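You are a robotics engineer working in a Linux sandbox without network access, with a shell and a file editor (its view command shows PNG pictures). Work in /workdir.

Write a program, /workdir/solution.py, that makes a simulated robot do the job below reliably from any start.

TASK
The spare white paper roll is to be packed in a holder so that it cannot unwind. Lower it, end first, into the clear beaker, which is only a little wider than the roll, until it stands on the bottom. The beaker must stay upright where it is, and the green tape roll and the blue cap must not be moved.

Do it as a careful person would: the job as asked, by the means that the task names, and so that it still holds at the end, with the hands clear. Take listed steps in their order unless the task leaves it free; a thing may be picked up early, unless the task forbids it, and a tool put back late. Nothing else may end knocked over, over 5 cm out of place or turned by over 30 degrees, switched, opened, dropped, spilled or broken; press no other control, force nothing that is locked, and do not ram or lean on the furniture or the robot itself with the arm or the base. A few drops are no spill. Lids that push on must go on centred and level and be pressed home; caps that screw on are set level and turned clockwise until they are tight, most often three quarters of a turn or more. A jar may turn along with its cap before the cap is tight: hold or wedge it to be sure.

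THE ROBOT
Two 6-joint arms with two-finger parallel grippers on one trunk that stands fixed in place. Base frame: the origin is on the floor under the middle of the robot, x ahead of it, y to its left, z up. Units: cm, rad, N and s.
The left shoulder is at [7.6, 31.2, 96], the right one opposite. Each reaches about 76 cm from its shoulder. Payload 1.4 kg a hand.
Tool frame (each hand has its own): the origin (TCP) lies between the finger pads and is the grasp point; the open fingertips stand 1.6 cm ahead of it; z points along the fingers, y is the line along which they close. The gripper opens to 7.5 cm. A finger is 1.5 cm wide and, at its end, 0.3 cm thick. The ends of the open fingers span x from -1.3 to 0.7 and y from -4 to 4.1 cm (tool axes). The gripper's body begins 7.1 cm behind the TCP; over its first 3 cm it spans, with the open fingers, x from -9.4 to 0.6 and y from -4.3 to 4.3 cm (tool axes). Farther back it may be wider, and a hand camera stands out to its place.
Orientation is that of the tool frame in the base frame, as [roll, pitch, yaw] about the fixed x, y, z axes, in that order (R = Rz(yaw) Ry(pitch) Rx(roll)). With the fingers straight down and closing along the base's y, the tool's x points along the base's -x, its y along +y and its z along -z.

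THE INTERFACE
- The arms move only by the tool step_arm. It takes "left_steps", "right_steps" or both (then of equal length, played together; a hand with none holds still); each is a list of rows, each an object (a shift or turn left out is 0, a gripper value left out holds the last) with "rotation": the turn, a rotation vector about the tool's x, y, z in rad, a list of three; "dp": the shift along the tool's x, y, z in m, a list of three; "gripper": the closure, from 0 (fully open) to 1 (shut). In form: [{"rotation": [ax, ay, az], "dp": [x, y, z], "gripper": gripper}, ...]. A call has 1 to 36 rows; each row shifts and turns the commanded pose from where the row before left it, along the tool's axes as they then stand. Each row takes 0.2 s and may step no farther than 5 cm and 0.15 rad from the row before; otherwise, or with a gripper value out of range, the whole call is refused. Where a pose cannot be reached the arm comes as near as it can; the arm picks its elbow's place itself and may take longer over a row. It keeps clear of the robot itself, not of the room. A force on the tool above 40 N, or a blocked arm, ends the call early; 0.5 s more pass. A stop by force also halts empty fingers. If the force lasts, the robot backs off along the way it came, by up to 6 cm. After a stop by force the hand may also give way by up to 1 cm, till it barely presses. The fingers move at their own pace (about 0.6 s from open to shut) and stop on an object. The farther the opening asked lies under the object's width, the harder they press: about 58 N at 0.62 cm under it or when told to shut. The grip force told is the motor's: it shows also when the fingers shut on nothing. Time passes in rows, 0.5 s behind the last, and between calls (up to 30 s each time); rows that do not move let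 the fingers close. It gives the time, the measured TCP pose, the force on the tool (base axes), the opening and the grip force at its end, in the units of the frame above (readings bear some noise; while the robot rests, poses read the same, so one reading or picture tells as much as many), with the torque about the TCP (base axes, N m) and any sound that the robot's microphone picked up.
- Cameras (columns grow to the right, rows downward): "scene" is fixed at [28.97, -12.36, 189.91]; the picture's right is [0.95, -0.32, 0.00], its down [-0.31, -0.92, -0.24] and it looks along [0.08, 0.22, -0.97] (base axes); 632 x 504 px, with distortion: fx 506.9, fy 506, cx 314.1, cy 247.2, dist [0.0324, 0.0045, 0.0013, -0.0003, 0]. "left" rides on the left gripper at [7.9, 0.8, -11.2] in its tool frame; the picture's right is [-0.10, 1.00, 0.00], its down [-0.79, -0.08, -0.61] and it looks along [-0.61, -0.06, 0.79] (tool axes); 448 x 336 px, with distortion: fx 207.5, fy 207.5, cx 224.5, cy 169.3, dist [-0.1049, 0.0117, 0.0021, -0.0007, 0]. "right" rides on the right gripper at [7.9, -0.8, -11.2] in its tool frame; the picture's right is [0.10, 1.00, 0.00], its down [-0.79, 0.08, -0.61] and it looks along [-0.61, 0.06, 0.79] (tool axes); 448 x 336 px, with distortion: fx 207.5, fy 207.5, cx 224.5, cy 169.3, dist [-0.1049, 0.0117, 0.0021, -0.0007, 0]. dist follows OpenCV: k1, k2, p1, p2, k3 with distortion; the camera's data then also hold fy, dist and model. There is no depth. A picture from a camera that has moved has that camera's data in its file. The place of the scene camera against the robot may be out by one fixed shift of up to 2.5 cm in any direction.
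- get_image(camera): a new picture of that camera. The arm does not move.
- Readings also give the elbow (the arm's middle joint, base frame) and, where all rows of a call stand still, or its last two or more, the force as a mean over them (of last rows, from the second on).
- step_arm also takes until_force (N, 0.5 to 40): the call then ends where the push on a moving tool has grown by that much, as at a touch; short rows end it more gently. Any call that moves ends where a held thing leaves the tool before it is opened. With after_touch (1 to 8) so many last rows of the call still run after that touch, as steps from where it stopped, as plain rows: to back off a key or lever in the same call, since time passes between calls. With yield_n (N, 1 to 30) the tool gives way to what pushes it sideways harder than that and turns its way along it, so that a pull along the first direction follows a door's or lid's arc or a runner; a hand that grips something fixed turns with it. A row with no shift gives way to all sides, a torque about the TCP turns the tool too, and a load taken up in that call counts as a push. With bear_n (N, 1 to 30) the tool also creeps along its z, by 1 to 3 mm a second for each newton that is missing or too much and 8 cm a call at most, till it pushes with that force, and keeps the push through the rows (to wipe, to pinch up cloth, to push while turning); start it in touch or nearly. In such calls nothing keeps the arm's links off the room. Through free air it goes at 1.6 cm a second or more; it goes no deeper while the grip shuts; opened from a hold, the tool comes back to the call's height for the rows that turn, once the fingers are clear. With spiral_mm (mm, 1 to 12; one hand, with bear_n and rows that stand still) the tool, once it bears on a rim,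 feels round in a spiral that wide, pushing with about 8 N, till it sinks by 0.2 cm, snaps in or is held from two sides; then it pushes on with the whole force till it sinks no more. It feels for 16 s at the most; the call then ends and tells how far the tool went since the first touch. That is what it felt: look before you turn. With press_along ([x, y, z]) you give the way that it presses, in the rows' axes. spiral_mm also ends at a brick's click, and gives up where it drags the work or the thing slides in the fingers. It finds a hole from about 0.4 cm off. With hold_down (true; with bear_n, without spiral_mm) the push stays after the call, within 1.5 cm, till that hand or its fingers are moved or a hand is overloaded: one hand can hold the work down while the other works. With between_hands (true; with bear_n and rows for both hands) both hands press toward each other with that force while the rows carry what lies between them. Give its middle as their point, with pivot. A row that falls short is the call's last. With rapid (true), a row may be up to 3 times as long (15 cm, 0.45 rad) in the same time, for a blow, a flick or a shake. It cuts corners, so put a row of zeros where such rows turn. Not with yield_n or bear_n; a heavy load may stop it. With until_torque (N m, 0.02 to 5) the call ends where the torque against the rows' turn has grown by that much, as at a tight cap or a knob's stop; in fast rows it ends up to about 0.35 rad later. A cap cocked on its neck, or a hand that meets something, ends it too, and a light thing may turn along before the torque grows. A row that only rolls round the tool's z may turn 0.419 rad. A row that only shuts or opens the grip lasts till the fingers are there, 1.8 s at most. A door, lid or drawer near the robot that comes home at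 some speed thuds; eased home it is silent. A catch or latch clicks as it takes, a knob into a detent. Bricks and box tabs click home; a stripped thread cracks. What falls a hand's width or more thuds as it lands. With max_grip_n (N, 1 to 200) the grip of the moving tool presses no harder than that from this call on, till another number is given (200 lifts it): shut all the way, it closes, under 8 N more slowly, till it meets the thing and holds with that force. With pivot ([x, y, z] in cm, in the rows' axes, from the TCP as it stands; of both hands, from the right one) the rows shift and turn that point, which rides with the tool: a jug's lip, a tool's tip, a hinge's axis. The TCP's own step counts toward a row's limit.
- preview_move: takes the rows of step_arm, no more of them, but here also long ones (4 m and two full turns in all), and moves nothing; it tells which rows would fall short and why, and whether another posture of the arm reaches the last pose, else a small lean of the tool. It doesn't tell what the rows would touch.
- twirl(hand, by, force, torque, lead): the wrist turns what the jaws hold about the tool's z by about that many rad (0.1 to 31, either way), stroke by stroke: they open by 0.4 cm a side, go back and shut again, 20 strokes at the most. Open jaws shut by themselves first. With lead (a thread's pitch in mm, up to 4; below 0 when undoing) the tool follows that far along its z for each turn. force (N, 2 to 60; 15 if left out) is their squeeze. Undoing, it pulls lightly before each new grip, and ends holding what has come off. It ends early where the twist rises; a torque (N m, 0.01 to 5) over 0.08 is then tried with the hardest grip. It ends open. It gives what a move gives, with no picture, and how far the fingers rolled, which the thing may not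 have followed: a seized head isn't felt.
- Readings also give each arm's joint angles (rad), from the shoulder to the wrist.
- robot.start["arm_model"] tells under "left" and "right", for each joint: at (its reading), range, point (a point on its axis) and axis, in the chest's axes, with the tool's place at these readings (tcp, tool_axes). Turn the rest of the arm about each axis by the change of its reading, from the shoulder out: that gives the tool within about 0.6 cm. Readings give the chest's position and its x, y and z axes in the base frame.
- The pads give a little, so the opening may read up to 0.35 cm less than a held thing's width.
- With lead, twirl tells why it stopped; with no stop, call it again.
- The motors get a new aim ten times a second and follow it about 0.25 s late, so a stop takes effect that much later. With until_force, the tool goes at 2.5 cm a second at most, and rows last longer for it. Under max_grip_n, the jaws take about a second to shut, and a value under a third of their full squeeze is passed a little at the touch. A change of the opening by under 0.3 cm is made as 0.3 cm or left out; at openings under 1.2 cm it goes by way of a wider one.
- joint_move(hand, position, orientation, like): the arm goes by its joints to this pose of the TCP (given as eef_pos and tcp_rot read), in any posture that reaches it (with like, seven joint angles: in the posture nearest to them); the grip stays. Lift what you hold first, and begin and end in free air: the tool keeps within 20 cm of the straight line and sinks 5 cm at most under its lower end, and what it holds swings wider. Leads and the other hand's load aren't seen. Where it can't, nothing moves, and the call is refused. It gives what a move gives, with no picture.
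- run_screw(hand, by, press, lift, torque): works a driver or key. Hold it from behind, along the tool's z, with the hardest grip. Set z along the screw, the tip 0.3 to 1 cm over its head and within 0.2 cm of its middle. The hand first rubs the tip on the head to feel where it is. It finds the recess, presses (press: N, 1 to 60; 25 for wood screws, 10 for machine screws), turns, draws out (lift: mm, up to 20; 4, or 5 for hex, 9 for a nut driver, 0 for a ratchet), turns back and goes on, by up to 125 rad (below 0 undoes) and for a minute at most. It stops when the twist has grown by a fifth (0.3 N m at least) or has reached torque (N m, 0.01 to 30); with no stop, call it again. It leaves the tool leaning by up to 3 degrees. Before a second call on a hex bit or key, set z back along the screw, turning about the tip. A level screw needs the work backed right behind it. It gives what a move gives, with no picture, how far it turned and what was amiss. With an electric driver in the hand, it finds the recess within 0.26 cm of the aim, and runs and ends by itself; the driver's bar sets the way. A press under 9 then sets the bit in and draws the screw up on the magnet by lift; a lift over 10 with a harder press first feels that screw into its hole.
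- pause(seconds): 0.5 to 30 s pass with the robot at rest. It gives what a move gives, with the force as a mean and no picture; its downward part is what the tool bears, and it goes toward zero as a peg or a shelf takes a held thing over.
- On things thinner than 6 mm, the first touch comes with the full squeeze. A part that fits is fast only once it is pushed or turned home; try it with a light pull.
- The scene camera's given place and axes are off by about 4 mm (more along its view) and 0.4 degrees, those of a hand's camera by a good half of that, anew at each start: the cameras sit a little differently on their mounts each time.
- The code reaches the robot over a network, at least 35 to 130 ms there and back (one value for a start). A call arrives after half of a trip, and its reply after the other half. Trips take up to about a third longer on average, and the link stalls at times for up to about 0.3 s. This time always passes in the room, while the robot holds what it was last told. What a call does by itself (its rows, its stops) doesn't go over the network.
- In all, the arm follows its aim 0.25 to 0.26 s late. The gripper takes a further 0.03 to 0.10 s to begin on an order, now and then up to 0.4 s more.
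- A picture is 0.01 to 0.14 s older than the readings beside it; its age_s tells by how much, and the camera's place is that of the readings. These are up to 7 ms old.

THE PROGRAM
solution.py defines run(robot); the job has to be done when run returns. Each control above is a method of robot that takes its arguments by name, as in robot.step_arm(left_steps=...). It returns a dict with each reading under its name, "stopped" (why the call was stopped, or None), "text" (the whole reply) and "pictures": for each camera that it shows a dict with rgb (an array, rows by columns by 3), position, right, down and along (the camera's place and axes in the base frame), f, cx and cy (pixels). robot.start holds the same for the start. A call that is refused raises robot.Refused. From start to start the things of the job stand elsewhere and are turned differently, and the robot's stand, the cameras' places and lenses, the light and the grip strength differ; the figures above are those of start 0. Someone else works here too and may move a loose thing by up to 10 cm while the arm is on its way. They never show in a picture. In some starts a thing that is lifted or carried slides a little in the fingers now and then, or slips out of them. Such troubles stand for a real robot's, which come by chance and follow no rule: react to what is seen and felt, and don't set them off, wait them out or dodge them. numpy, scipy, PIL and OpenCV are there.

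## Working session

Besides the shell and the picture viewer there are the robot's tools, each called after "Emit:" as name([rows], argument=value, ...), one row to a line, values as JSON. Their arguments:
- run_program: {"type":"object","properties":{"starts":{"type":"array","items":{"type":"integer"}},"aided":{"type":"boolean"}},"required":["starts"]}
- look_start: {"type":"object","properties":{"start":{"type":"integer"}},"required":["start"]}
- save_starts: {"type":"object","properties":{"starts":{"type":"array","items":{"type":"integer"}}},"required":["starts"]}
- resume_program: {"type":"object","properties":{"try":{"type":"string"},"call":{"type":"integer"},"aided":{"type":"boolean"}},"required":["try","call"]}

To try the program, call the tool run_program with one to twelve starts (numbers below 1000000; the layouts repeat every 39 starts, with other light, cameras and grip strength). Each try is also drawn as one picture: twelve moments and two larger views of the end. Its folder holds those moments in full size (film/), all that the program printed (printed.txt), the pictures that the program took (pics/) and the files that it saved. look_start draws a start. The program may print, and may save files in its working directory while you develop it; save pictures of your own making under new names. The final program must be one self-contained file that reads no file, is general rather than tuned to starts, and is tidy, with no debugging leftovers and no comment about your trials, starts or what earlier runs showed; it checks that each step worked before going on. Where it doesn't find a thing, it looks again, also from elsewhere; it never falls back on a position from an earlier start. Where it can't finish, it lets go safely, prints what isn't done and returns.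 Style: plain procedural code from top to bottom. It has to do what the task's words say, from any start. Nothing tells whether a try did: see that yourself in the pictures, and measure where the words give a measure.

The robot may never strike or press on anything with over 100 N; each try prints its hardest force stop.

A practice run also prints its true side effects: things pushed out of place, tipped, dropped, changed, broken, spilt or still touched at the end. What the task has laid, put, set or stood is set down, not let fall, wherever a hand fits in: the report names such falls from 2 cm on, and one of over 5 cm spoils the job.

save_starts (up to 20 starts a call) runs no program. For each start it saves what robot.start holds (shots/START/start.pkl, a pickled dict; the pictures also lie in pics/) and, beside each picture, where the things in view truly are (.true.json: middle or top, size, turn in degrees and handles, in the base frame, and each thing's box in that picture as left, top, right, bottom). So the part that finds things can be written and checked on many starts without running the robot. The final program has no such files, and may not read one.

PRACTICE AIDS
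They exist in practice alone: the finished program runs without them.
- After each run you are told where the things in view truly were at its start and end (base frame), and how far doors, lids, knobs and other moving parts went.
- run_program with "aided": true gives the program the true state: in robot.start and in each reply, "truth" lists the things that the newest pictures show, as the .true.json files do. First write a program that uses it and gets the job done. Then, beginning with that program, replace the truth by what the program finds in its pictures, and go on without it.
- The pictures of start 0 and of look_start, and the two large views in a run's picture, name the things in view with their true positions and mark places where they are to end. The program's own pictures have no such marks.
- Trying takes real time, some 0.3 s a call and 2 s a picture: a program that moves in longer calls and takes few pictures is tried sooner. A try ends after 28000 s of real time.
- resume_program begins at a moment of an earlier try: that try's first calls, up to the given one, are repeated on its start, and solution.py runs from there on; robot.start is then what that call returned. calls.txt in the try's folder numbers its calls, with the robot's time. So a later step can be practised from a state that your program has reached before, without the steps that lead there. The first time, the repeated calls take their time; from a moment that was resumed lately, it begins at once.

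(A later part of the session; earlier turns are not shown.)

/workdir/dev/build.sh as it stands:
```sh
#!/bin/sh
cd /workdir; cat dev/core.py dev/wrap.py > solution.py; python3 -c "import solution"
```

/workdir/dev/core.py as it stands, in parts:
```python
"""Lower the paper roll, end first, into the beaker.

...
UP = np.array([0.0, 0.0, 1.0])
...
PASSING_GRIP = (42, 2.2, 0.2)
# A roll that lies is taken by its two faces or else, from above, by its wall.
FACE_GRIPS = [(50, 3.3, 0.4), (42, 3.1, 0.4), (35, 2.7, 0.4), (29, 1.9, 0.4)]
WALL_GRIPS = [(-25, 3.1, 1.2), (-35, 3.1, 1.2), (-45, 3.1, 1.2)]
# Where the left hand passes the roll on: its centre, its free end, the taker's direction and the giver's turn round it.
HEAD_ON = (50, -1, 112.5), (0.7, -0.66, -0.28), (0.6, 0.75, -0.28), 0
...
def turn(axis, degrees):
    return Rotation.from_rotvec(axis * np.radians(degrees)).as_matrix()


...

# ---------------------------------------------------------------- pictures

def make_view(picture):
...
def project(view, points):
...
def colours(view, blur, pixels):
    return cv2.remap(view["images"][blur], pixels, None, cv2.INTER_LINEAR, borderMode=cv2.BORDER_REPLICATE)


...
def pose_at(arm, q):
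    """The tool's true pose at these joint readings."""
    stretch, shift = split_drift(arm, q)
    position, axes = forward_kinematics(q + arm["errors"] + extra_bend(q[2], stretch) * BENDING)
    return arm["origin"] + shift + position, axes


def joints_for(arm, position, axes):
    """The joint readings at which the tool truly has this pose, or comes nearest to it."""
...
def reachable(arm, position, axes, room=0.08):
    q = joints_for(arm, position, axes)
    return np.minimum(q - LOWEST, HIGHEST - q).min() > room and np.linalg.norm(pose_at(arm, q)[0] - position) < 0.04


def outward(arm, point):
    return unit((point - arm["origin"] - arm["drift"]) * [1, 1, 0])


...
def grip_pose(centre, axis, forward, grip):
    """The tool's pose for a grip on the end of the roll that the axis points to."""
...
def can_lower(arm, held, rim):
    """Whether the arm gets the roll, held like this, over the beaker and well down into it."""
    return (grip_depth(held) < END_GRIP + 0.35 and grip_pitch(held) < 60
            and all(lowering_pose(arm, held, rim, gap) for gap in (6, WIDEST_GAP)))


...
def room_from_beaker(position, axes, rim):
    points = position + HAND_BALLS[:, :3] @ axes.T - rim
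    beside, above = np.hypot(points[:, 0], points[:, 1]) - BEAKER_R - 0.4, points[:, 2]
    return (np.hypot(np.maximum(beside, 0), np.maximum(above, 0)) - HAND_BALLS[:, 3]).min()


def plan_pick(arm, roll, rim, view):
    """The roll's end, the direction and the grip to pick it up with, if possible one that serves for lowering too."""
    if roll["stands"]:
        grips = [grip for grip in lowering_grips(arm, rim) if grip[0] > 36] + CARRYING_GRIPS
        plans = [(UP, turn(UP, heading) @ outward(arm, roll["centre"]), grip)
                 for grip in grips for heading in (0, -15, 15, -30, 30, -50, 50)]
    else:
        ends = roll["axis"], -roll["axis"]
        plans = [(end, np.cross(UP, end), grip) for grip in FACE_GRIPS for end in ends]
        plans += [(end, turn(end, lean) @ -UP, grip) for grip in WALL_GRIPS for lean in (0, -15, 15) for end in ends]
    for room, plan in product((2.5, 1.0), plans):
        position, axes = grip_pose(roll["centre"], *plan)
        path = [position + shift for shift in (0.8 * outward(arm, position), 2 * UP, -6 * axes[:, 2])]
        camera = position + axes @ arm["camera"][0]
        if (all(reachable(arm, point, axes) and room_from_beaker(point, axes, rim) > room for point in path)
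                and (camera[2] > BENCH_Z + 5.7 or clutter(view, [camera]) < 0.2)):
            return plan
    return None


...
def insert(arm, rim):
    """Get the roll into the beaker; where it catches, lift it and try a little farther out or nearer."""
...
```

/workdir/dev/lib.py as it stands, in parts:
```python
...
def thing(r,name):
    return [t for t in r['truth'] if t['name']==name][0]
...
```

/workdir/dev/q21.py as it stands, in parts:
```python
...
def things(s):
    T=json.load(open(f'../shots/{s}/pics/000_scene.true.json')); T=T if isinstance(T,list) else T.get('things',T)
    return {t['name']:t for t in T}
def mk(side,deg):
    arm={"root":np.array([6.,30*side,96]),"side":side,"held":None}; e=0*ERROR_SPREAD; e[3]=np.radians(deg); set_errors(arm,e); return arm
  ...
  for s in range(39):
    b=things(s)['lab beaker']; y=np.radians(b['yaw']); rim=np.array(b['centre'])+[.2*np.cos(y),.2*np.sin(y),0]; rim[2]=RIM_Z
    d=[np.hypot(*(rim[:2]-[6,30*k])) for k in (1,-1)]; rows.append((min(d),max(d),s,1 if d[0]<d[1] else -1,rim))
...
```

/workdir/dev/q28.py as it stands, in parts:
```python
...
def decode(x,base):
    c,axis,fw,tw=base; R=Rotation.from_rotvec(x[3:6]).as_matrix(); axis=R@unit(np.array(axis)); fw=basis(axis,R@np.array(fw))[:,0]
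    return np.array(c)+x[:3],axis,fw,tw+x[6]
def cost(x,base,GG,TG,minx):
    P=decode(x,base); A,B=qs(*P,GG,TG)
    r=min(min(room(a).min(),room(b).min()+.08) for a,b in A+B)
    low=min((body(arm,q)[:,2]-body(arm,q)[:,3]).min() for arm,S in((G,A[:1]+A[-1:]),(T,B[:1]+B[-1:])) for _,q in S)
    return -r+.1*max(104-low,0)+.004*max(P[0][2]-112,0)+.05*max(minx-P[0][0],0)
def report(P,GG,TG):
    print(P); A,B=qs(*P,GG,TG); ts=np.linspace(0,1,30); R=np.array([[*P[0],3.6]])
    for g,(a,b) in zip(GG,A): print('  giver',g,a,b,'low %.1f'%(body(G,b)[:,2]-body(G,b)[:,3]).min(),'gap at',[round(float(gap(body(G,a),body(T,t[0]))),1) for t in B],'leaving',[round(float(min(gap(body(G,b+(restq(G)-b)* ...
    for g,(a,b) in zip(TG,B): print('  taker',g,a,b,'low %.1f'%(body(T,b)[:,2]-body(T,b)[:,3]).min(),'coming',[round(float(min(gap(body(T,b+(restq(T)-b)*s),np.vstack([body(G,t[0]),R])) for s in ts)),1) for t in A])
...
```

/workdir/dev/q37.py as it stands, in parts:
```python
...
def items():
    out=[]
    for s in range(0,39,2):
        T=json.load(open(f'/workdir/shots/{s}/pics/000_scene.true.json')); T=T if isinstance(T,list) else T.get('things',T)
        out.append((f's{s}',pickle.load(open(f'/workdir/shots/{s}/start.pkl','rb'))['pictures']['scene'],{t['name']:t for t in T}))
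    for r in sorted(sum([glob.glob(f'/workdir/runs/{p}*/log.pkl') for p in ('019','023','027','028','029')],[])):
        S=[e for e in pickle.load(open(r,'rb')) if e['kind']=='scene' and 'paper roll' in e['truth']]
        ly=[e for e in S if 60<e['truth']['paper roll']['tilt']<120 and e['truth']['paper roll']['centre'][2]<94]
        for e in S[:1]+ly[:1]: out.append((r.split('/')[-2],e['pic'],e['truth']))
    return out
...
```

```bash
cd /workdir/dev && cat > q42.py <<'E'
import sys; sys.path.insert(0,'.')
import core
from core import *
from q21 import mk
np.set_printoptions(precision=2, suppress=True, linewidth=220)
rim=np.array([69.4,4.15,99.5]); c=np.array([62.85,1.15,92.75]); ax=np.array([-.23,-.97,0])
for side,deg in((1,2.5),(-1,-2.5)):
  arm=mk(side,deg)
  for g in FACE_GRIPS+WALL_GRIPS:
    for end in (ax,-ax):
        plan=(end,np.cross(UP,end),g) if g in FACE_GRIPS else (end,-UP,g)
        p,A=grip_pose(c,*plan); path=[p+s for s in (0.8*outward(arm,p),2*UP,-6*A[:,2])]
        if plan[1][0]<0: continue
        print(side,g,[bool(reachable(arm,x,A)) for x in path],[round(float(room_from_beaker(x,A,rim)),1) for x in path],joints_for(arm,p,A),'cam',(p+A@[7.9,0,-11.2]))
E
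python3 q42.py
```

```text
1 (50, 3.3, 0.4) [False, False, False] [-0.1, 0.6, 4.5] [-0.51  1.09  0.46  0.87  0.18 -0.21] cam [49.75  4.26 97.38]
1 (42, 3.1, 0.4) [True, True, True] [-0.0, 0.7, 5.2] [-0.52  0.92  0.82  0.53  0.21 -0.19] cam [49.2   4.39 95.6 ]
1 (35, 2.7, 0.4) [True, True, True] [0.1, 0.8, 5.7] [-0.53  0.79  1.13  0.24  0.24 -0.17] cam [48.93  4.45 94.22]
1 (29, 1.9, 0.4) [True, True, True] [0.2, 0.9, 6.2] [-0.54  0.72  1.3   0.03  0.27 -0.15] cam [48.88  4.46 93.48]
1 (-25, 3.1, 1.2) [False, False, False] [-1.6, -1.3, -0.8] [-0.42  1.11  0.47  1.43 -0.43  1.36] cam [ 65.68  13.1  100.02]
1 (-25, 3.1, 1.2) [False, False, False] [0.1, 0.1, 2.5] [-0.53  1.14  0.46  1.64  0.41 -1.89] cam [ 60.02 -10.8  100.02]
1 (-35, 3.1, 1.2) [False, False, False] [-1.6, -1.4, -1.1] [-0.37  1.12  0.47  1.41 -0.6   1.4 ] cam [65.98 14.35 97.8 ]
1 (-35, 3.1, 1.2) [False, False, False] [0.2, 0.3, 3.5] [-0.57  1.16  0.46  1.72  0.57 -1.98] cam [ 59.72 -12.05  97.8 ]
1 (-45, 3.1, 1.2) [False, False, False] [-1.6, -1.6, -1.3] [-0.32  1.14  0.47  1.4  -0.78  1.44] cam [66.18 15.21 95.4 ]
1 (-45, 3.1, 1.2) [False, False, False] [0.4, 0.4, 4.5] [-0.62  1.19  0.46  1.81  0.71 -2.09] cam [ 59.52 -12.91  95.4 ]
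-1 (50, 3.3, 0.4) [False, False, False] [-0.0, 0.6, 4.5] [ 0.57  1.15  0.4   1.11 -0.48  0.67] cam [49.75  4.26 97.38]
-1 (42, 3.1, 0.4) [False, False, False] [0.1, 0.7, 5.2] [ 0.6   1.16  0.4   0.98 -0.58  0.64] cam [49.2   4.39 95.6 ]
-1 (35, 2.7, 0.4) [False, False, False] [0.2, 0.8, 5.7] [ 0.63  1.18  0.4   0.86 -0.67  0.59] cam [48.93  4.45 94.22]
-1 (29, 1.9, 0.4) [False, False, True] [0.3, 0.9, 6.2] [ 0.65  1.19  0.4   0.74 -0.74  0.53] cam [48.88  4.46 93.48]
-1 (-25, 3.1, 1.2) [False, False, False] [-1.6, -1.3, -0.8] [ 0.53  1.2   0.4   1.9  -0.31  2.38] cam [ 65.68  13.1  100.02]
-1 (-25, 3.1, 1.2) [False, False, False] [-0.6, 0.1, 2.5] [ 0.45  1.16  0.4   1.34  0.33 -0.84] cam [ 60.02 -10.8  100.02]
-1 (-35, 3.1, 1.2) [False, False, False] [-1.6, -1.4, -1.1] [ 0.56  1.23  0.4   2.02 -0.41  2.46] cam [65.98 14.35 97.8 ]
-1 (-35, 3.1, 1.2) [False, False, False] [-0.4, 0.3, 3.5] [ 0.41  1.16  0.4   1.23  0.47 -0.83] cam [ 59.72 -12.05  97.8 ]
-1 (-45, 3.1, 1.2) [False, False, False] [-1.6, -1.6, -1.3] [ 0.59  1.26  0.4   2.16 -0.5   2.56] cam [66.18 15.21 95.4 ]
-1 (-45, 3.1, 1.2) [False, False, False] [-0.3, 0.4, 4.5] [ 0.37  1.17  0.4   1.1   0.62 -0.8 ] cam [ 59.52 -12.91  95.4 ]
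```

View /workdir/runs/031_start81/film.png

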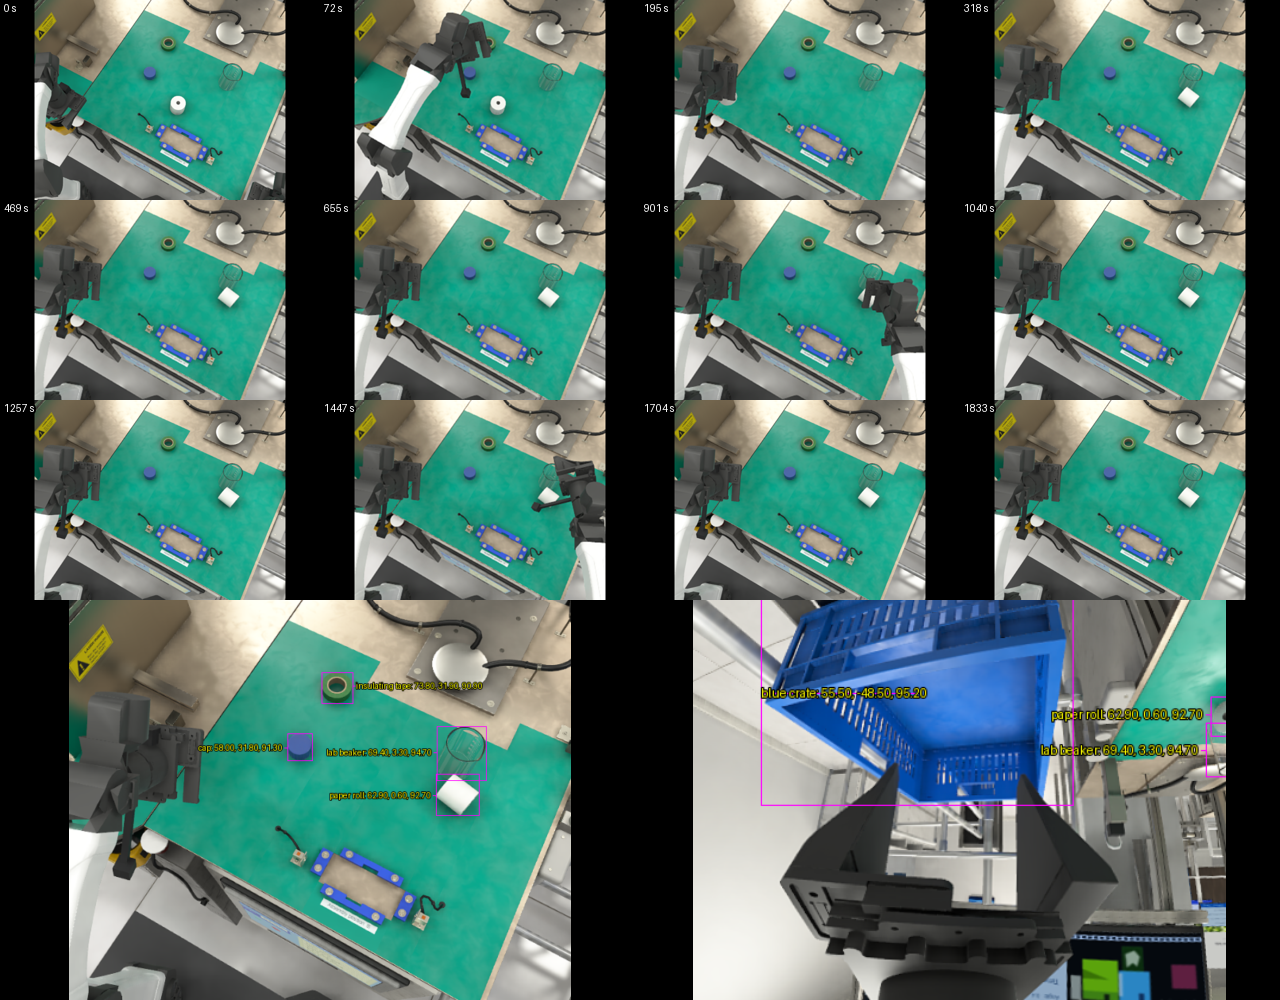

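```bash
cd /workdir/dev && python3 - <<'E'
s=open('core.py').read()
def rep(a,b):
    global s
    assert s.count(a)==1,(s.count(a),a)
    s=s.replace(a,b)
rep('''FACE_GRIPS = [(50, 3.3, 0.4), (42, 3.1, 0.4), (35, 2.7, 0.4), (29, 1.9, 0.4)]
WALL_GRIPS = [(-25, 3.1, 1.2), (-35, 3.1, 1.2), (-45, 3.1, 1.2)]
''','''FACE_GRIPS = [(50, 3.3, 0.4), (42, 3.1, 0.4), (35, 2.7, 0.4), (29, 1.9, 0.4), (45, 3.3, -0.8), (36, 2.8, -0.7)]
WALL_GRIPS = [(-25, 3.1, 1.2), (-35, 3.1, 1.2), (-45, 3.1, 1.2), (-55, 3.5, 0.4)]
''')
rep("product((2.5, 1.0), plans)","product((2.5, 1.0, 0.2), plans)")
open('core.py','w').write(s)
E
python3 q39.py | tail -7; python3 - <<'E'
import sys,pickle; sys.path.insert(0,'/workdir/dev')
from core import *
ims=[]
for s in (3,17):
    pic=pickle.load(open(f'/workdir/shots/{s}/start.pkl','rb'))['pictures']['scene']; v=make_view(pic)
    y,x=np.meshgrid(np.arange(60,-50,-.2),np.arange(100,25,-.2))
    im=colours(v,.6,project(v,np.stack([x,y,90+0*x],-1))).astype(np.uint8).copy()
    for yy in range(-40,60,10): cv2.line(im,(int((60-yy)*5),0),(int((60-yy)*5),375),(255,0,0),1); cv2.putText(im,str(yy),(int((60-yy)*5),10),0,.35,(255,255,0))
    for xx in range(30,100,10): cv2.line(im,(0,int((100-xx)*5)),(550,int((100-xx)*5)),(255,0,0),1); cv2.putText(im,str(xx),(0,int((100-xx)*5)),0,.35,(255,255,0))
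    ims.append(im)
cv2.imwrite('/workdir/dev/m.png',np.hstack(ims)[...,::-1])
E
```

```text
45 {'face': 45, 'wall': 5, 'none': 0}
50 {'face': 40, 'wall': 10, 'none': 0}
55 {'face': 42, 'wall': 19, 'none': 0}
60 {'face': 26, 'wall': 20, 'none': 5}
65 {'face': 15, 'wall': 24, 'none': 15}
70 {'face': 5, 'wall': 9, 'none': 43}
75 {'face': 0, 'wall': 0, 'none': 45}
```

View /workdir/dev/m.png

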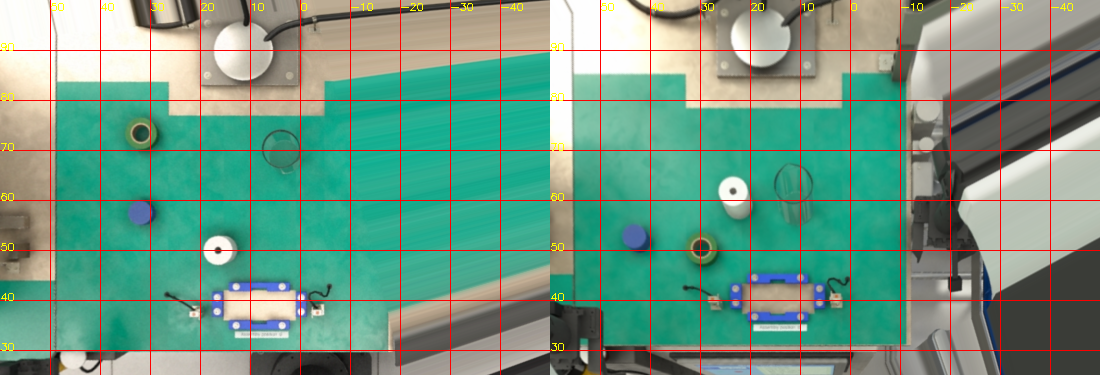

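```bash
cd /workdir/dev && python3 - <<'E'
import sys,pickle; sys.path.insert(0,'/workdir/dev')
from core import *
from q21 import things
ims=[]
for s in range(39):
    pic=pickle.load(open(f'/workdir/shots/{s}/start.pkl','rb'))['pictures']['scene']; v=make_view(pic)
    y,x=np.meshgrid(np.arange(60,-40,-.5),np.arange(100,20,-.5))
    px=project(v,np.stack([x,y,90+0*x],-1))
    im=cv2.remap(v["images"][.6],px,None,cv2.INTER_LINEAR).astype(np.uint8).copy()
    for yy in (-20,-10,0): cv2.line(im,(int((60-yy)*2),0),(int((60-yy)*2),160),(255,0,0),1)
    cv2.line(im,(0,100),(200,100),(255,0,0),1)
    cv2.putText(im,str(s),(2,12),0,.45,(255,0,255),2)
    ims.append(im)
    T=things(s); print(s,{k[:6]:np.round(t['centre'][:2]).tolist() for k,t in T.items() if k in('blue crate','lab beaker','paper roll')})
ims+= [0*ims[0]]*3
cv2.imwrite('/workdir/dev/m.png',np.vstack([np.hstack(ims[i:i+7]) for i in range(0,42,7)])[...,::-1])
E
```

```text
0 {'paper ': [60.0, 26.0], 'lab be': [51.0, 14.0], 'blue c': [56.0, -54.0]}
1 {'paper ': [69.0, 13.0], 'lab be': [69.0, -8.0], 'blue c': [60.0, -54.0]}
2 {'paper ': [55.0, 20.0], 'lab be': [64.0, 1.0], 'blue c': [60.0, -48.0]}
3 {'paper ': [51.0, 16.0], 'lab be': [69.0, 3.0], 'blue c': [56.0, -48.0]}
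4 {'paper ': [57.0, 34.0], 'lab be': [55.0, 16.0], 'blue c': [56.0, -48.0]}
5 {'paper ': [57.0, 10.0], 'lab be': [63.0, -2.0], 'blue c': [60.0, -44.0]}
6 {'paper ': [57.0, 24.0], 'lab be': [66.0, -3.0], 'blue c': [56.0, -48.0]}
7 {'paper ': [70.0, 16.0], 'lab be': [58.0, -3.0], 'blue c': [60.0, -54.0]}
8 {'paper ': [52.0, 34.0], 'lab be': [49.0, 3.0], 'blue c': [56.0, -44.0]}
9 {'paper ': [61.0, 16.0], 'lab be': [65.0, 2.0], 'blue c': [61.0, -44.0]}
10 {'paper ': [53.0, 25.0], 'lab be': [49.0, -4.0], 'blue c': [56.0, -48.0]}
11 {'paper ': [65.0, 12.0], 'lab be': [71.0, -11.0]}
12 {'paper ': [61.0, 14.0], 'lab be': [78.0, -4.0], 'blue c': [60.0, -64.0]}
13 {'paper ': [66.0, 14.0], 'lab be': [68.0, -17.0]}
14 {'paper ': [60.0, 21.0], 'lab be': [80.0, -9.0]}
15 {'paper ': [55.0, 10.0], 'lab be': [67.0, 4.0], 'blue c': [60.0, -54.0]}
16 {'paper ': [61.0, 29.0], 'lab be': [67.0, -6.0], 'blue c': [56.0, -48.0]}
17 {'paper ': [58.0, 21.0], 'lab be': [58.0, 10.0], 'blue c': [56.0, -44.0]}
18 {'paper ': [54.0, 13.0], 'lab be': [71.0, 1.0], 'blue c': [60.0, -44.0]}
19 {'paper ': [66.0, 25.0], 'lab be': [68.0, 6.0], 'blue c': [56.0, -48.0]}
20 {'paper ': [62.0, 8.0], 'lab be': [80.0, -8.0]}
21 {'paper ': [62.0, 21.0], 'lab be': [69.0, -14.0], 'blue c': [60.0, -64.0]}
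22 {'paper ': [65.0, 19.0], 'lab be': [76.0, -3.0]}
23 {'paper ': [56.0, 22.0], 'lab be': [54.0, -2.0], 'blue c': [60.0, -54.0]}
24 {'paper ': [59.0, 36.0], 'lab be': [51.0, 16.0], 'blue c': [56.0, -48.0]}
25 {'paper ': [71.0, 20.0], 'lab be': [55.0, -3.0], 'blue c': [56.0, -48.0]}
26 {'paper ': [63.0, 30.0], 'lab be': [60.0, 9.0], 'blue c': [60.0, -54.0]}
27 {'paper ': [55.0, 12.0], 'lab be': [62.0, 2.0], 'blue c': [56.0, -48.0]}
28 {'paper ': [59.0, 30.0], 'lab be': [77.0, -0.0], 'blue c': [66.0, -48.0]}
29 {'paper ': [59.0, 15.0], 'lab be': [59.0, -6.0], 'blue c': [60.0, -54.0]}
30 {'paper ': [66.0, 24.0], 'lab be': [73.0, -3.0], 'blue c': [56.0, -54.0]}
31 {'paper ': [60.0, 6.0], 'lab be': [50.0, -3.0], 'blue c': [56.0, -48.0]}
32 {'paper ': [50.0, 6.0], 'lab be': [58.0, -10.0], 'blue c': [56.0, -48.0]}
33 {'paper ': [63.0, 21.0], 'lab be': [61.0, 4.0], 'blue c': [60.0, -44.0]}
34 {'paper ': [58.0, 14.0], 'lab be': [62.0, -7.0], 'blue c': [56.0, -48.0]}
35 {'paper ': [51.0, 24.0], 'lab be': [60.0, 19.0], 'blue c': [56.0, -54.0]}
36 {'paper ': [64.0, 24.0], 'lab be': [54.0, 16.0], 'blue c': [60.0, -48.0]}
37 {'paper ': [54.0, 29.0], 'lab be': [68.0, -15.0]}
38 {'paper ': [55.0, 16.0], 'lab be': [62.0, 2.0], 'blue c': [60.0, -48.0]}
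```

View /workdir/dev/m.png

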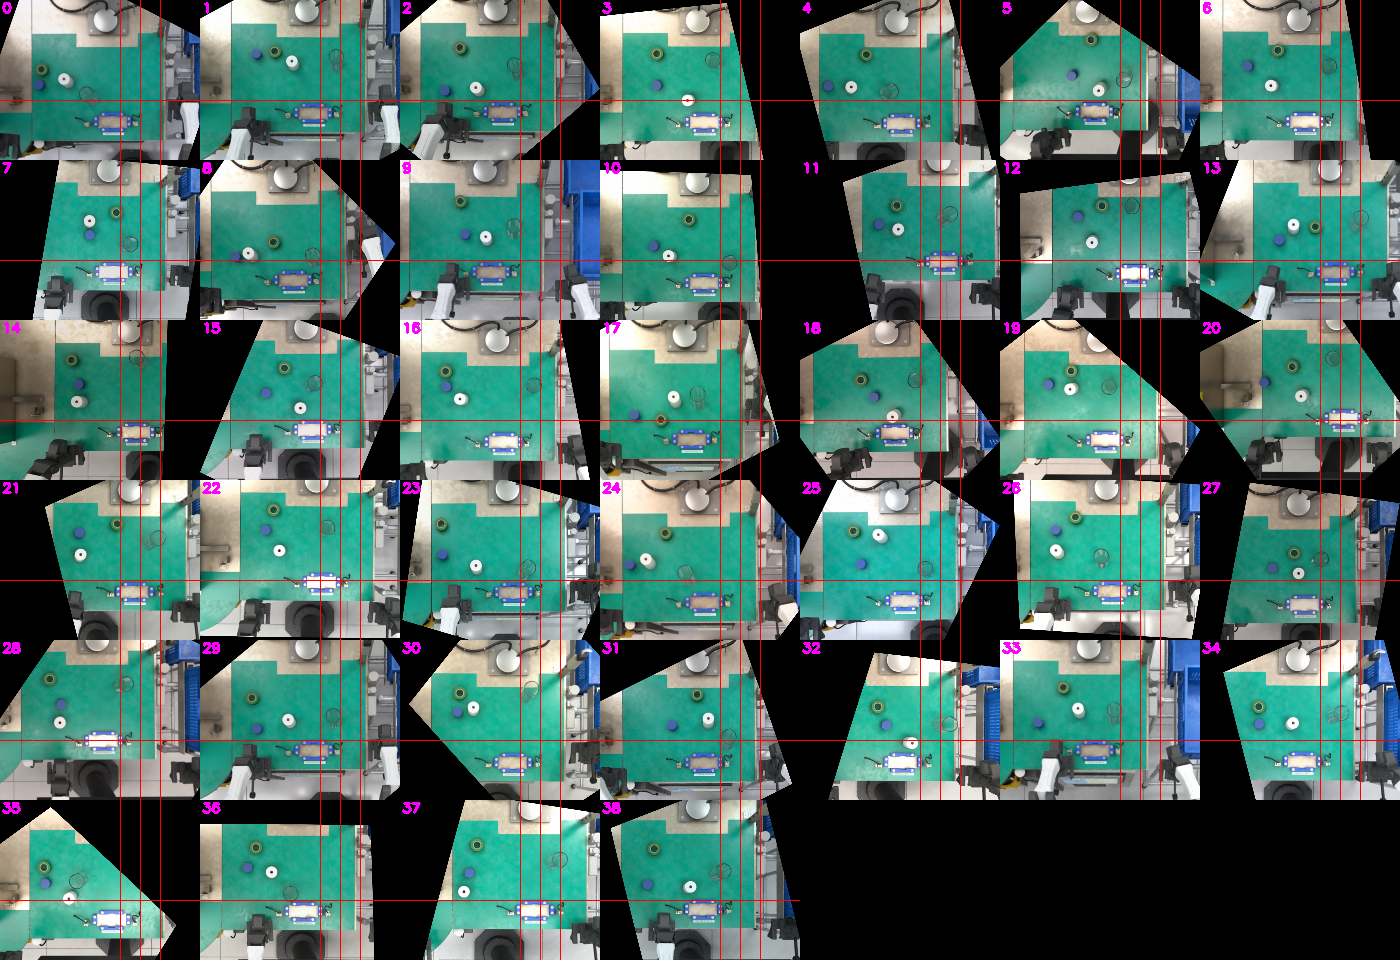

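```bash
cd /workdir/dev && cat > q43.py <<'E'
from q28 import *
GG=((56,2.5,.2),(50,2.5,.2),(43,2.2,.2),(36,1.7,.2)); TG=((2,1.05,-.3),(20,1.2,.2),(34,1.2,.2),PASSING_GRIP)
y=float(sys.argv[1])
print(cost(np.zeros(7),HEAD_ON,GG,TG,48),cost(np.array([0,y+1,0,0,0,0,0]),HEAD_ON,GG,TG,48))
r=differential_evolution(cost,[(-1,3),(y+1,y+1.01),(-8,3)]+[(-.6,.6)]*3+[(-10,10)],args=(HEAD_ON,GG,TG,49),popsize=7,maxiter=50,seed=1,polish=False)
print(r.fun); report(decode(r.x,HEAD_ON),GG,TG)
E
(python3 q43.py 4 > o1.txt & python3 q43.py 9 > o2.txt; wait); cat o1.txt o2.txt
```

```text
-0.0063802111623099764 1.2823331513724123
-0.08833117522289761
(array([ 49.02,   4.  , 111.8 ]), array([ 0.78, -0.58, -0.24]), array([ 0.54,  0.81, -0.22]), np.float64(0.9338470362237361))
  giver (56, 2.5, 0.2) [-0.32  0.    2.07 -0.36 -0.89  1.36] [-0.15 -0.14  2.17 -0.28 -1.06  1.41] low 107.1 gap at [2.0, 1.9, 2.0, 1.0] leaving [3.9, 3.9, 3.9, 3.9]
  giver (50, 2.5, 0.2) [-0.28  0.05  2.05 -0.42 -1.04  1.34] [-0.1  -0.06  2.13 -0.35 -1.21  1.39] low 106.7 gap at [2.0, 1.9, 2.0, 1.0] leaving [3.9, 3.9, 3.9, 3.9]
  giver (43, 2.2, 0.2) [-0.23  0.11  2.02 -0.53 -1.2   1.28] [-0.06  0.04  2.09 -0.49 -1.38  1.31] low 106.2 gap at [2.3, 2.2, 2.3, 1.3] leaving [4.0, 4.0, 4.0, 4.0]
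  giver (36, 1.7, 0.2) [-0.2   0.19  2.01 -0.75 -1.35  1.13] [-0.02  0.25  2.07 -1.31 -1.52  0.69] low 104.6 gap at [2.8, 2.7, 2.8, 1.8] leaving [4.2, 4.2, 4.2, 4.2]
  taker (2, 1.05, -0.3) [ 0.36  0.3   1.71 -0.17  0.64  1.66] [ 0.23  0.18  1.83 -0.13  0.77  1.61] low 107.5 coming [4.7, 4.7, 4.7, 4.7]
  taker (20, 1.2, 0.2) [ 0.31  0.51  1.5  -0.2   1.    1.68] [ 0.16  0.45  1.56 -0.12  1.15  1.59] low 106.2 coming [5.1, 5.1, 5.1, 5.1]
  taker (34, 1.2, 0.2) [ 0.3   0.7   1.29 -0.25  1.26  1.75] [ 0.15  0.7   1.25 -0.08  1.4   1.61] low 105.2 coming [5.6, 5.6, 5.6, 5.6]
  taker (42, 2.2, 0.2) [ 0.31  0.79  1.19 -0.39  1.38  1.89] [ 0.17  0.82  1.15 -0.31  1.52  1.83] low 104.9 coming [5.1, 5.1, 5.1, 5.1]
-0.0063802111623099764 1.65069246705939
0.18944015679791926
(array([ 49.17,   9.  , 113.04]), array([ 0.73, -0.52, -0.44]), array([ 0.36,  0.85, -0.39]), np.float64(-0.4159138348516367))
  giver (56, 2.5, 0.2) [-0.2  -0.07  1.95 -0.08 -0.93  1.14] [-0.02 -0.19  2.    0.07 -1.1   1.23] low 109.4 gap at [2.0, 1.9, 2.0, 1.0] leaving [3.9, 3.9, 3.9, 3.9]
  giver (50, 2.5, 0.2) [-0.16 -0.03  1.98 -0.22 -1.06  1.08] [ 0.02 -0.13  2.03 -0.08 -1.24  1.18] low 108.1 gap at [2.0, 1.9, 2.0, 1.0] leaving [3.9, 3.9, 3.9, 3.9]
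  giver (43, 2.2, 0.2) [-0.12  0.03  2.02 -0.45 -1.21  0.95] [ 0.07 -0.04  2.07 -0.42 -1.4   0.98] low 106.7 gap at [2.3, 2.2, 2.3, 1.3] leaving [4.0, 4.0, 4.0, 4.0]
  giver (36, 1.7, 0.2) [-0.08  0.12  2.05 -0.89 -1.34  0.66] [ 0.1   0.27  2.07 -1.76 -1.49 -0.05] low 104.2 gap at [2.8, 2.7, 2.8, 1.8] leaving [3.6, 3.6, 3.6, 3.6]
  taker (2, 1.05, -0.3) [0.44 0.5  1.25 0.33 0.69 1.74] [0.31 0.4  1.33 0.41 0.8  1.65] low 109.8 coming [4.7, 4.7, 4.7, 4.7]
  taker (20, 1.2, 0.2) [0.4  0.7  1.1  0.23 1.04 1.77] [0.26 0.65 1.11 0.38 1.16 1.63] low 108.5 coming [5.1, 5.1, 5.1, 5.1]
  taker (34, 1.2, 0.2) [0.39 0.87 0.95 0.05 1.28 1.92] [0.25 0.9  0.83 0.36 1.41 1.68] low 105.9 coming [5.6, 5.6, 5.6, 5.6]
  taker (42, 2.2, 0.2) [ 0.4   0.96  0.92 -0.31  1.39  2.21] [ 0.27  0.98  0.91 -0.34  1.52  2.23] low 104.2 coming [5.1, 5.1, 5.1, 5.1]
```

```bash
cd /workdir/dev && sh build.sh
```

```text
(no output)
```

Emit:
resume_program(try="030_start81", call=76, aided=true)

```text
start 81: the program ran to its end; ended at 785 s after 160 calls; force stops 0; side effects: none; picture: runs/032_start81/film.png
truly, at the start (base frame, cm): paper roll middle [50.7, 15.8, 92.8], turned -145.0 degrees; lab beaker middle [69.4, 3.3, 94.7], turned 62.0 degrees; insulating tape middle [73.8, 31.9, 90.9], turned 117.0 degrees; cap middle [58.0, 31.8, 91.3], turned -90.0 degrees; blue crate middle [55.5, -48.5, 95.2], turned -90.0 degrees
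truly, at the end (base frame, cm): paper roll middle [69.4, 3.7, 93.2], turned -52.0 degrees; lab beaker middle [69.4, 3.3, 94.7], turned 62.0 degrees; insulating tape middle [73.8, 31.9, 90.9], turned 117.0 degrees; cap middle [58.0, 31.8, 91.3], turned -90.0 degrees; blue crate middle [55.5, -48.5, 95.2], turned -90.0 degrees
  plan (array([ 0.97, -0.23,  0.  ]), (45, 3.3, -0.8))
== close_in 416.9 (45, 3.3, -0.8)
   !! stopped stopped in row 6 (left hand): the held thing left the tool; the commanded pose is now the measured one
Trouble: the left arm was stopped: stopped in row 6 (left hand): the held thing left the tool; the commanded pose is now the measured one.
  plan (array([ 0.98, -0.2 ,  0.  ]), (42, 3.1, 0.4))
== close_in 614.7 (42, 3.1, 0.4)
== close_in 663.4 (12, 1.2, 0.2)
  RELEASE roll-rim [ 0.01  0.22 -1.37] tilts 179 0 fall 4.9 meant [-0.03  0.05 -1.22] depth 1.21
Done: the roll stands on the bottom of the beaker.
```

```bash
cd /workdir && sed -n '/== pick/,$p' runs/032_start81/out.txt | grep -v errors | cut -c1-190 | head -90
```

```text
== pick 405.9 
== close_in 416.9 (45, 3.3, -0.8)
  settle [57.14  2.52 98.12] [0.19] first [ 0.05 -0.02  0.18] last [ 0.05 -0.02  0.18] F [ 7.3 -4.2  2.3] q3 0.98 pitch 45.0
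  fit#12 left outl s=0.91 at [62.64  1.29 92.99] moved [-0.12  0.14  0.19] daxis [ 0.01 -0.   -0.01] err [-0.26  0.69  0.26]
  settle [59.08  2.13 96.18] [0.52, 0.17] first [ 0.11 -0.24  0.45] last [ 0.01 -0.07  0.15] F [-3.5  2.  -1.1] q3 0.91 pitch 45.0
  fit#13 left outl s=0.79 at [62.6   1.21 92.85] moved [-0.05 -0.08 -0.13] daxis [-0.    0.   -0.01] err [-0.3   0.61  0.12]
  settle [61.09  1.56 93.92] [0.04] first [-0.02  0.03 -0.01] last [-0.02  0.03 -0.01] F [-11.7   6.9  -2.4] q3 0.76 pitch 45.0
  fit#14 left outl s=0.86 at [62.62  1.22 92.91] moved [0.03 0.01 0.05] daxis [-0.01  0.    0.  ] err [-0.28  0.62  0.18]
  opening 6 6.04
  opening 0 5.64
   !! stopped stopped in row 6 (left hand): the held thing left the tool; the commanded pose is now the measured one
Trouble: the left arm was stopped: stopped in row 6 (left hand): the held thing left the tool; the commanded pose is now the measured one.
== withdraw 434.8 
  opening 7.5 7.49
  opening 7.5 7.5
== locate 457.1 
  scan#16 beaker_score [69.38  4.23 99.5 ] [ 0. -0.  1.] s=2.21 err [-0.12  0.76 -0.  ]
== survey 457.1 
  fit#17 left beak s=2.43 at [ 69.3    3.11 100.55] moved [-0.08 -1.12  1.05] daxis [-0.02  0.02 -0.  ] err [-0.2  -0.37  1.05]
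  fit#18 left beak s=2.20 at [69.24  4.02 99.75] moved [-0.16 -0.12  0.25] daxis [ 0.01  0.02 -0.  ] err [-0.25  0.54  0.25]
== survey 490.7 
  fit#19 right beak s=2.39 at [69.92  3.55 98.19] moved [ 0.51 -0.58 -1.31] daxis [ 0.06 -0.02 -0.  ] err [ 0.42  0.08 -1.31]
  fit#20 right beak s=2.44 at [69.34  3.91 99.32] moved [-0.08 -0.25 -0.18] daxis [-0.01 -0.02 -0.  ] err [-0.16  0.43 -0.18]
== locate 556.3 
  scan#23 roll_score [62.47  1.84 92.85] [ 0. -0.  1.] s=0.62 err [0.67 0.54 0.02]
  scan#24 roll_score [61.74  2.1  92.75] [-0.2  -0.98  0.  ] s=1.85 err [-0.06  0.8  -0.08]
== survey 556.3 
  fit#25 left roll s=1.54 at [61.74  1.91 92.85] moved [-0.01 -0.19  0.1 ] daxis [ 0.01 -0.    0.01] err [-0.06  0.61  0.02]
  fit#26 left roll s=1.59 at [61.71  1.74 93.  ] moved [-0.02 -0.17  0.15] daxis [-0.01  0.    0.01] err [-0.09  0.44  0.17]
  plan (array([ 0.98, -0.2 ,  0.  ]), (42, 3.1, 0.4))
== pick 606.1 
== close_in 614.7 (42, 3.1, 0.4)
  settle [56.94  2.77 98.25] [0.13] first [ 0.07 -0.04 -0.11] last [ 0.07 -0.04 -0.11] F [ 9.5 -6.6  2.7] q3 1.10 pitch 42.0
  fit#27 left outl s=0.94 at [61.56  1.88 93.09] moved [-0.15  0.14  0.09] daxis [-0.01  0.    0.  ] err [-0.24  0.58  0.26]
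  settle [58.98  2.45 96.33] [0.3] first [-0.02 -0.15  0.27] last [-0.02 -0.15  0.27] F [-5.6  1.4 -0.6] q3 1.04 pitch 42.0
  fit#28 left outl s=0.81 at [61.58  1.89 93.  ] moved [ 0.01  0.01 -0.09] daxis [-0.01  0.   -0.  ] err [-0.22  0.59  0.17]
  settle [61.17  1.99 94.23] [0.13, 0.24, 0.11] first [-0.02 -0.12  0.04] last [ 0.03 -0.    0.1 ] F [-2.2 -0.1 -1.3] q3 0.91 pitch 42.0
  fit#29 left outl s=0.78 at [61.57  1.91 92.97] moved [-0.01  0.02 -0.02] daxis [ 0. -0.  0.] err [-0.23  0.61  0.14]
  opening 6 5.99
  opening 0 5.64
  fit#30 left outl s=1.02 at [ 60.58   2.5  105.1 ] moved [-0.11 -0.01 -0.32] daxis [-0.  0.  0.] err [-0.22  0.6   0.37]
  held left [ 1.1  -0.02  1.32] pitch 42.6 depth 2.83 w 5.64 t 633.2
== hand_over 633.2 
  fit#31 left outl s=1.24 at [ 48.64  -5.21 114.04] moved [-0.34 -0.25 -0.28] daxis [0. 0. 0.] err [-0.26  0.69  0.21]
  held left [1.58 0.02 1.47] pitch -8.4 depth 2.86 w 5.64 t 647.8
  fit#32 right outl s=1.56 at [ 48.89  -4.92 113.71] moved [ 0.24  0.29 -0.33] daxis [ 0.02 -0.01  0.02] err [-0.01  0.88 -0.12]
== close_in 663.4 (12, 1.2, 0.2)
  settle [ 44.52 -11.47 115.41] [0.26] first [ 0.19 -0.02 -0.18] last [ 0.19 -0.02 -0.18] F [-2.   0.1  1.3] q3 2.08 pitch -0.5
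  fit#33 right outl s=1.53 at [ 48.97  -5.   113.7 ] moved [ 0.09 -0.09 -0.  ] daxis [ 0.01 -0.01  0.01] err [ 0.07  0.8  -0.13]
  settle [ 45.85  -8.83 115.44] [0.13] first [ 0.01 -0.12 -0.05] last [ 0.01 -0.12 -0.05] F [-3.3 -2.5 -1.8] q3 2.02 pitch -0.5
  fit#34 right outl s=1.25 at [ 48.95  -4.91 113.79] moved [-0.02  0.1   0.08] daxis [-0. -0. -0.] err [ 0.05  0.89 -0.04]
  settle [ 47.05  -6.   115.55] [0.15, 0.11] first [ 0.06 -0.09 -0.11] last [ 0.08 -0.08 -0.02] F [-2.9 -1.9 -1.4] q3 1.95 pitch -0.6
  fit#35 right outl s=1.13 at [ 48.99  -4.89 113.87] moved [0.04 0.01 0.08] daxis [-0.   -0.01 -0.  ] err [0.09 0.81 0.04]
  opening 6 6.0
  opening 0 5.38
  opening 7.5 7.5
  fit#36 right outl s=1.04 at [ 49.01  -4.84 113.8 ] moved [ 0.01  0.06 -0.07] daxis [-0.   -0.01 -0.  ] err [0.11 0.76 0.27]
  held right [2.12 0.06 1.85] pitch 12.9 depth 1.27 w 5.38 t 705.2
== lower_in 705.2 
== survey 705.2 
  fit#37 right outl s=1.04 at [ 66.4    5.53 108.21] moved [ 0.03 -0.    0.08] daxis [-0. -0. -0.] err [0.1  0.73 0.08]
  held right [2.07 0.08 1.85] pitch 13.1 depth 1.31 w 5.38 t 724.2
  fit#38 right beak s=2.43 at [69.34  4.19 99.57] moved [-0.07  0.04  0.07] daxis [ 0.  0. -0.] err [-0.15  0.71  0.07]
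  fit#39 right outl s=1.00 at [ 63.12   0.81 105.48] moved [-0.13  0.01 -0.1 ] daxis [ 0.02 -0.    0.  ] err [0.02 0.61 0.15]
  held right [2.19 0.07 1.76] pitch 12.3 depth 1.21 w 5.38 t 734.4
  settle [ 68.23   3.48 106.24] [0.48] first [-0.05  0.1   0.47] last [-0.05  0.1   0.47] F [-4.7 -3.9 -0.1] q3 0.57 pitch 11.3
  fit#40 right outl s=0.81 at [ 69.33   4.23 104.23] moved [-0.04  0.05 -0.01] daxis [ 0.   -0.01 -0.  ] err [0.03 0.63 0.2 ]
  held right [2.2  0.06 1.75] pitch 12.4 depth 1.21 w 5.38 t 741.2
  fit#41 right beak s=1.23 at [70.    4.54 99.27] moved [ 0.59  0.4  -0.23] daxis [ 0.03 -0.   -0.  ] err [ 0.51  1.07 -0.23]
== descend 741.2 
  settle [ 68.24   3.5  105.46] [0.22] first [-0.07  0.12  0.18] last [-0.07  0.12  0.18] F [-7.2 -3.  -0.3] q3 0.60 pitch 11.4
  settle [ 68.33   3.54 104.78] [0.23] first [0.03 0.09 0.21] last [0.03 0.09 0.21] F [-1.2 -0.1  0.5] q3 0.53 pitch 12.4
  settle [ 68.33   3.54 104.08] [0.1] first [ 0.05  0.08 -0.03] last [ 0.05  0.08 -0.03] F [10.4  5.7  0.3] q3 0.62 pitch 12.4
  settle [ 68.33   3.54 103.38] [0.39] first [ 0.04  0.08 -0.38] last [ 0.04  0.08 -0.38] F [6.4 3.1 0.4] q3 0.68 pitch 12.4
  settle [ 68.33   3.54 102.68] [0.34] first [ 0.02  0.07 -0.34] last [ 0.02  0.07 -0.34] F [ 6.2  3.6 -0.3] q3 0.71 pitch 12.4
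  settle [ 68.33   3.54 101.98] [0.13] first [ 0.06  0.09 -0.07] last [ 0.06  0.09 -0.07] F [14.9  7.7  0.9] q3 0.74 pitch 12.4
  settle [ 68.33   3.54 101.28] [0.28] first [-0.02  0.04 -0.28] last [-0.02  0.04 -0.28] F [ 7.2  4.5 -0.1] q3 0.79 pitch 12.4
  settle [ 68.33   3.54 100.78] [0.06] first [-0.02  0.05  0.03] last [-0.02  0.05  0.03] F [7.  3.9 0.2] q3 0.81 pitch 12.4
  RELEASE roll-rim [ 0.01  0.22 -1.37] tilts 179 0 fall 4.9 meant [-0.03  0.05 -1.22] depth 1.21
  opening 6.2 6.17
  opening 4.2 4.16
  opening 7.5 7.47
== check_packed 758.8 
  fit#43 right beak s=2.43 at [69.25  4.12 99.58] moved [-0.16 -0.04  0.08] daxis [ 0.  0. -0.] err [-0.24  0.64  0.08]
  fit#44 right roll s=1.28 at [69.28  4.22 93.43] moved [0.06 0.13 0.1 ] daxis [ 0.08  0.   -0.  ] err [-0.12  0.52  0.2 ]
Done: the roll stands on the bottom of the beaker.
```

View /workdir/runs/032_start81/film.png

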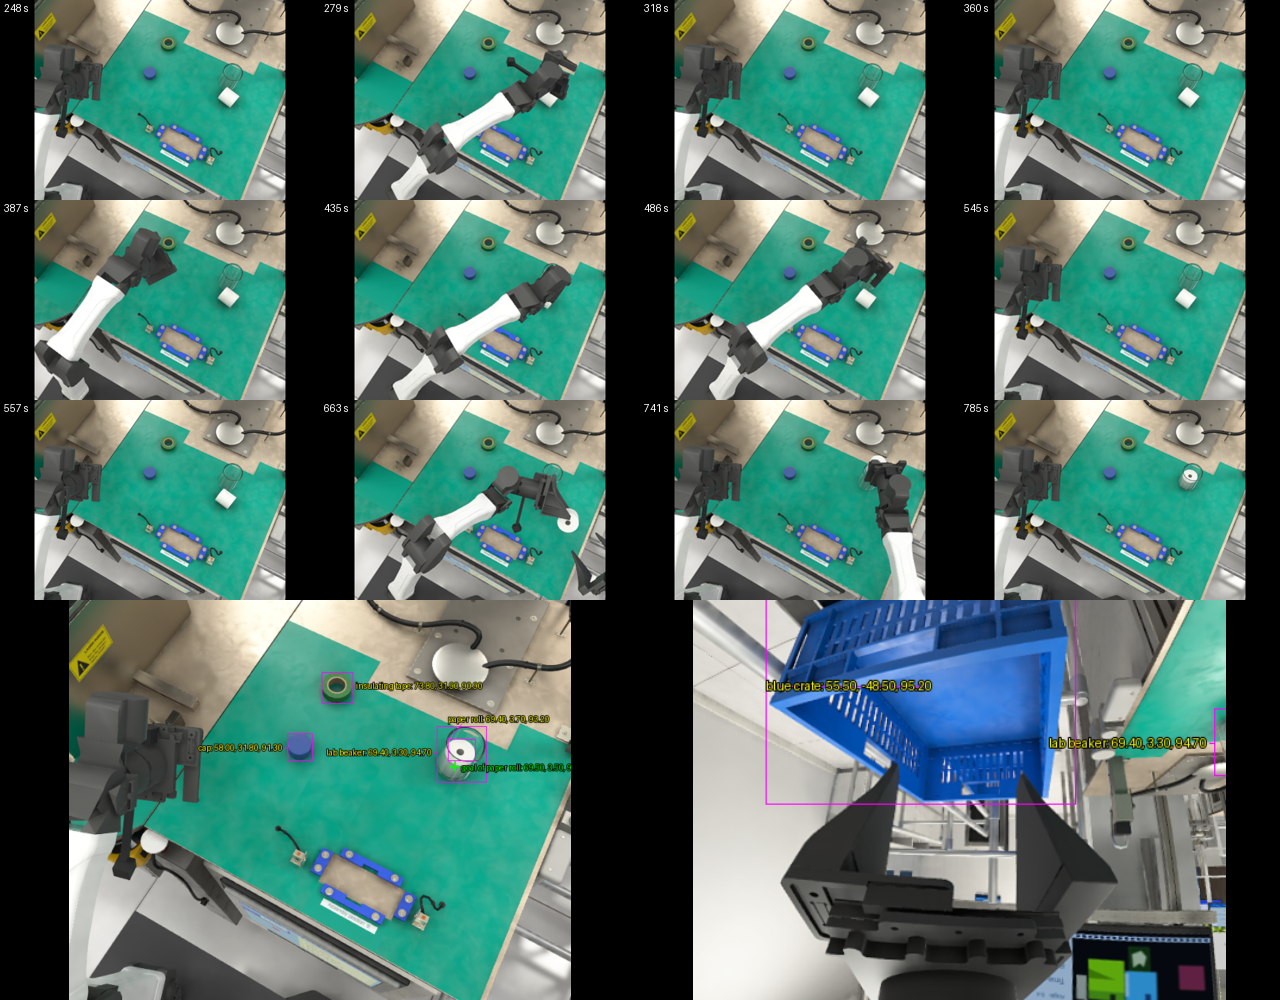

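```bash
cd /workdir/dev && cat > inj2.py <<'E'

# ---- fault injection: the roll and the beaker are believed to be elsewhere, as if moved
import inspect as _in
_done = set()
def _displace(arm, thing):
    if thing["name"] in _done: return
    _done.add(thing["name"])
    rng = np.random.default_rng(int(abs(thing["found"][0]) * 1000))
    for _ in range(50):
        d = turn(UP, rng.uniform(0, 360))[0] * rng.choice([1.6, 2.5, 4, 6, 9])
        if thing["name"] != "beaker" or can_lower(arm, arm["held"], thing["centre"] + d): break
    print("!! injected", thing["name"], d, np.linalg.norm(d))
    for a in (arm, arm["other"]):
        a["sightings"] = [(t, q, c + pose_at(a, q)[1].T @ d * (t is thing), x) for t, q, c, x in a["sightings"]]
    thing["found"] = thing["found"] + d; thing["centre"] = thing["centre"] + d
_rest0 = rest
def rest(arm):
    f = _in.currentframe().f_back
    if f.f_code.co_name == "lower_in": _displace(arm["other"], f.f_locals["beaker"])
    return _rest0(arm)
_plan0 = plan_pick
def plan_pick(arm, roll, rim, view):
    _displace(arm, roll)
    return _plan0(arm, roll, rim, view)
E
cat core.py wrap.py inj2.py > ../solution.py; cd ..; python3 -c "import solution"
```

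```text
(no output)
```

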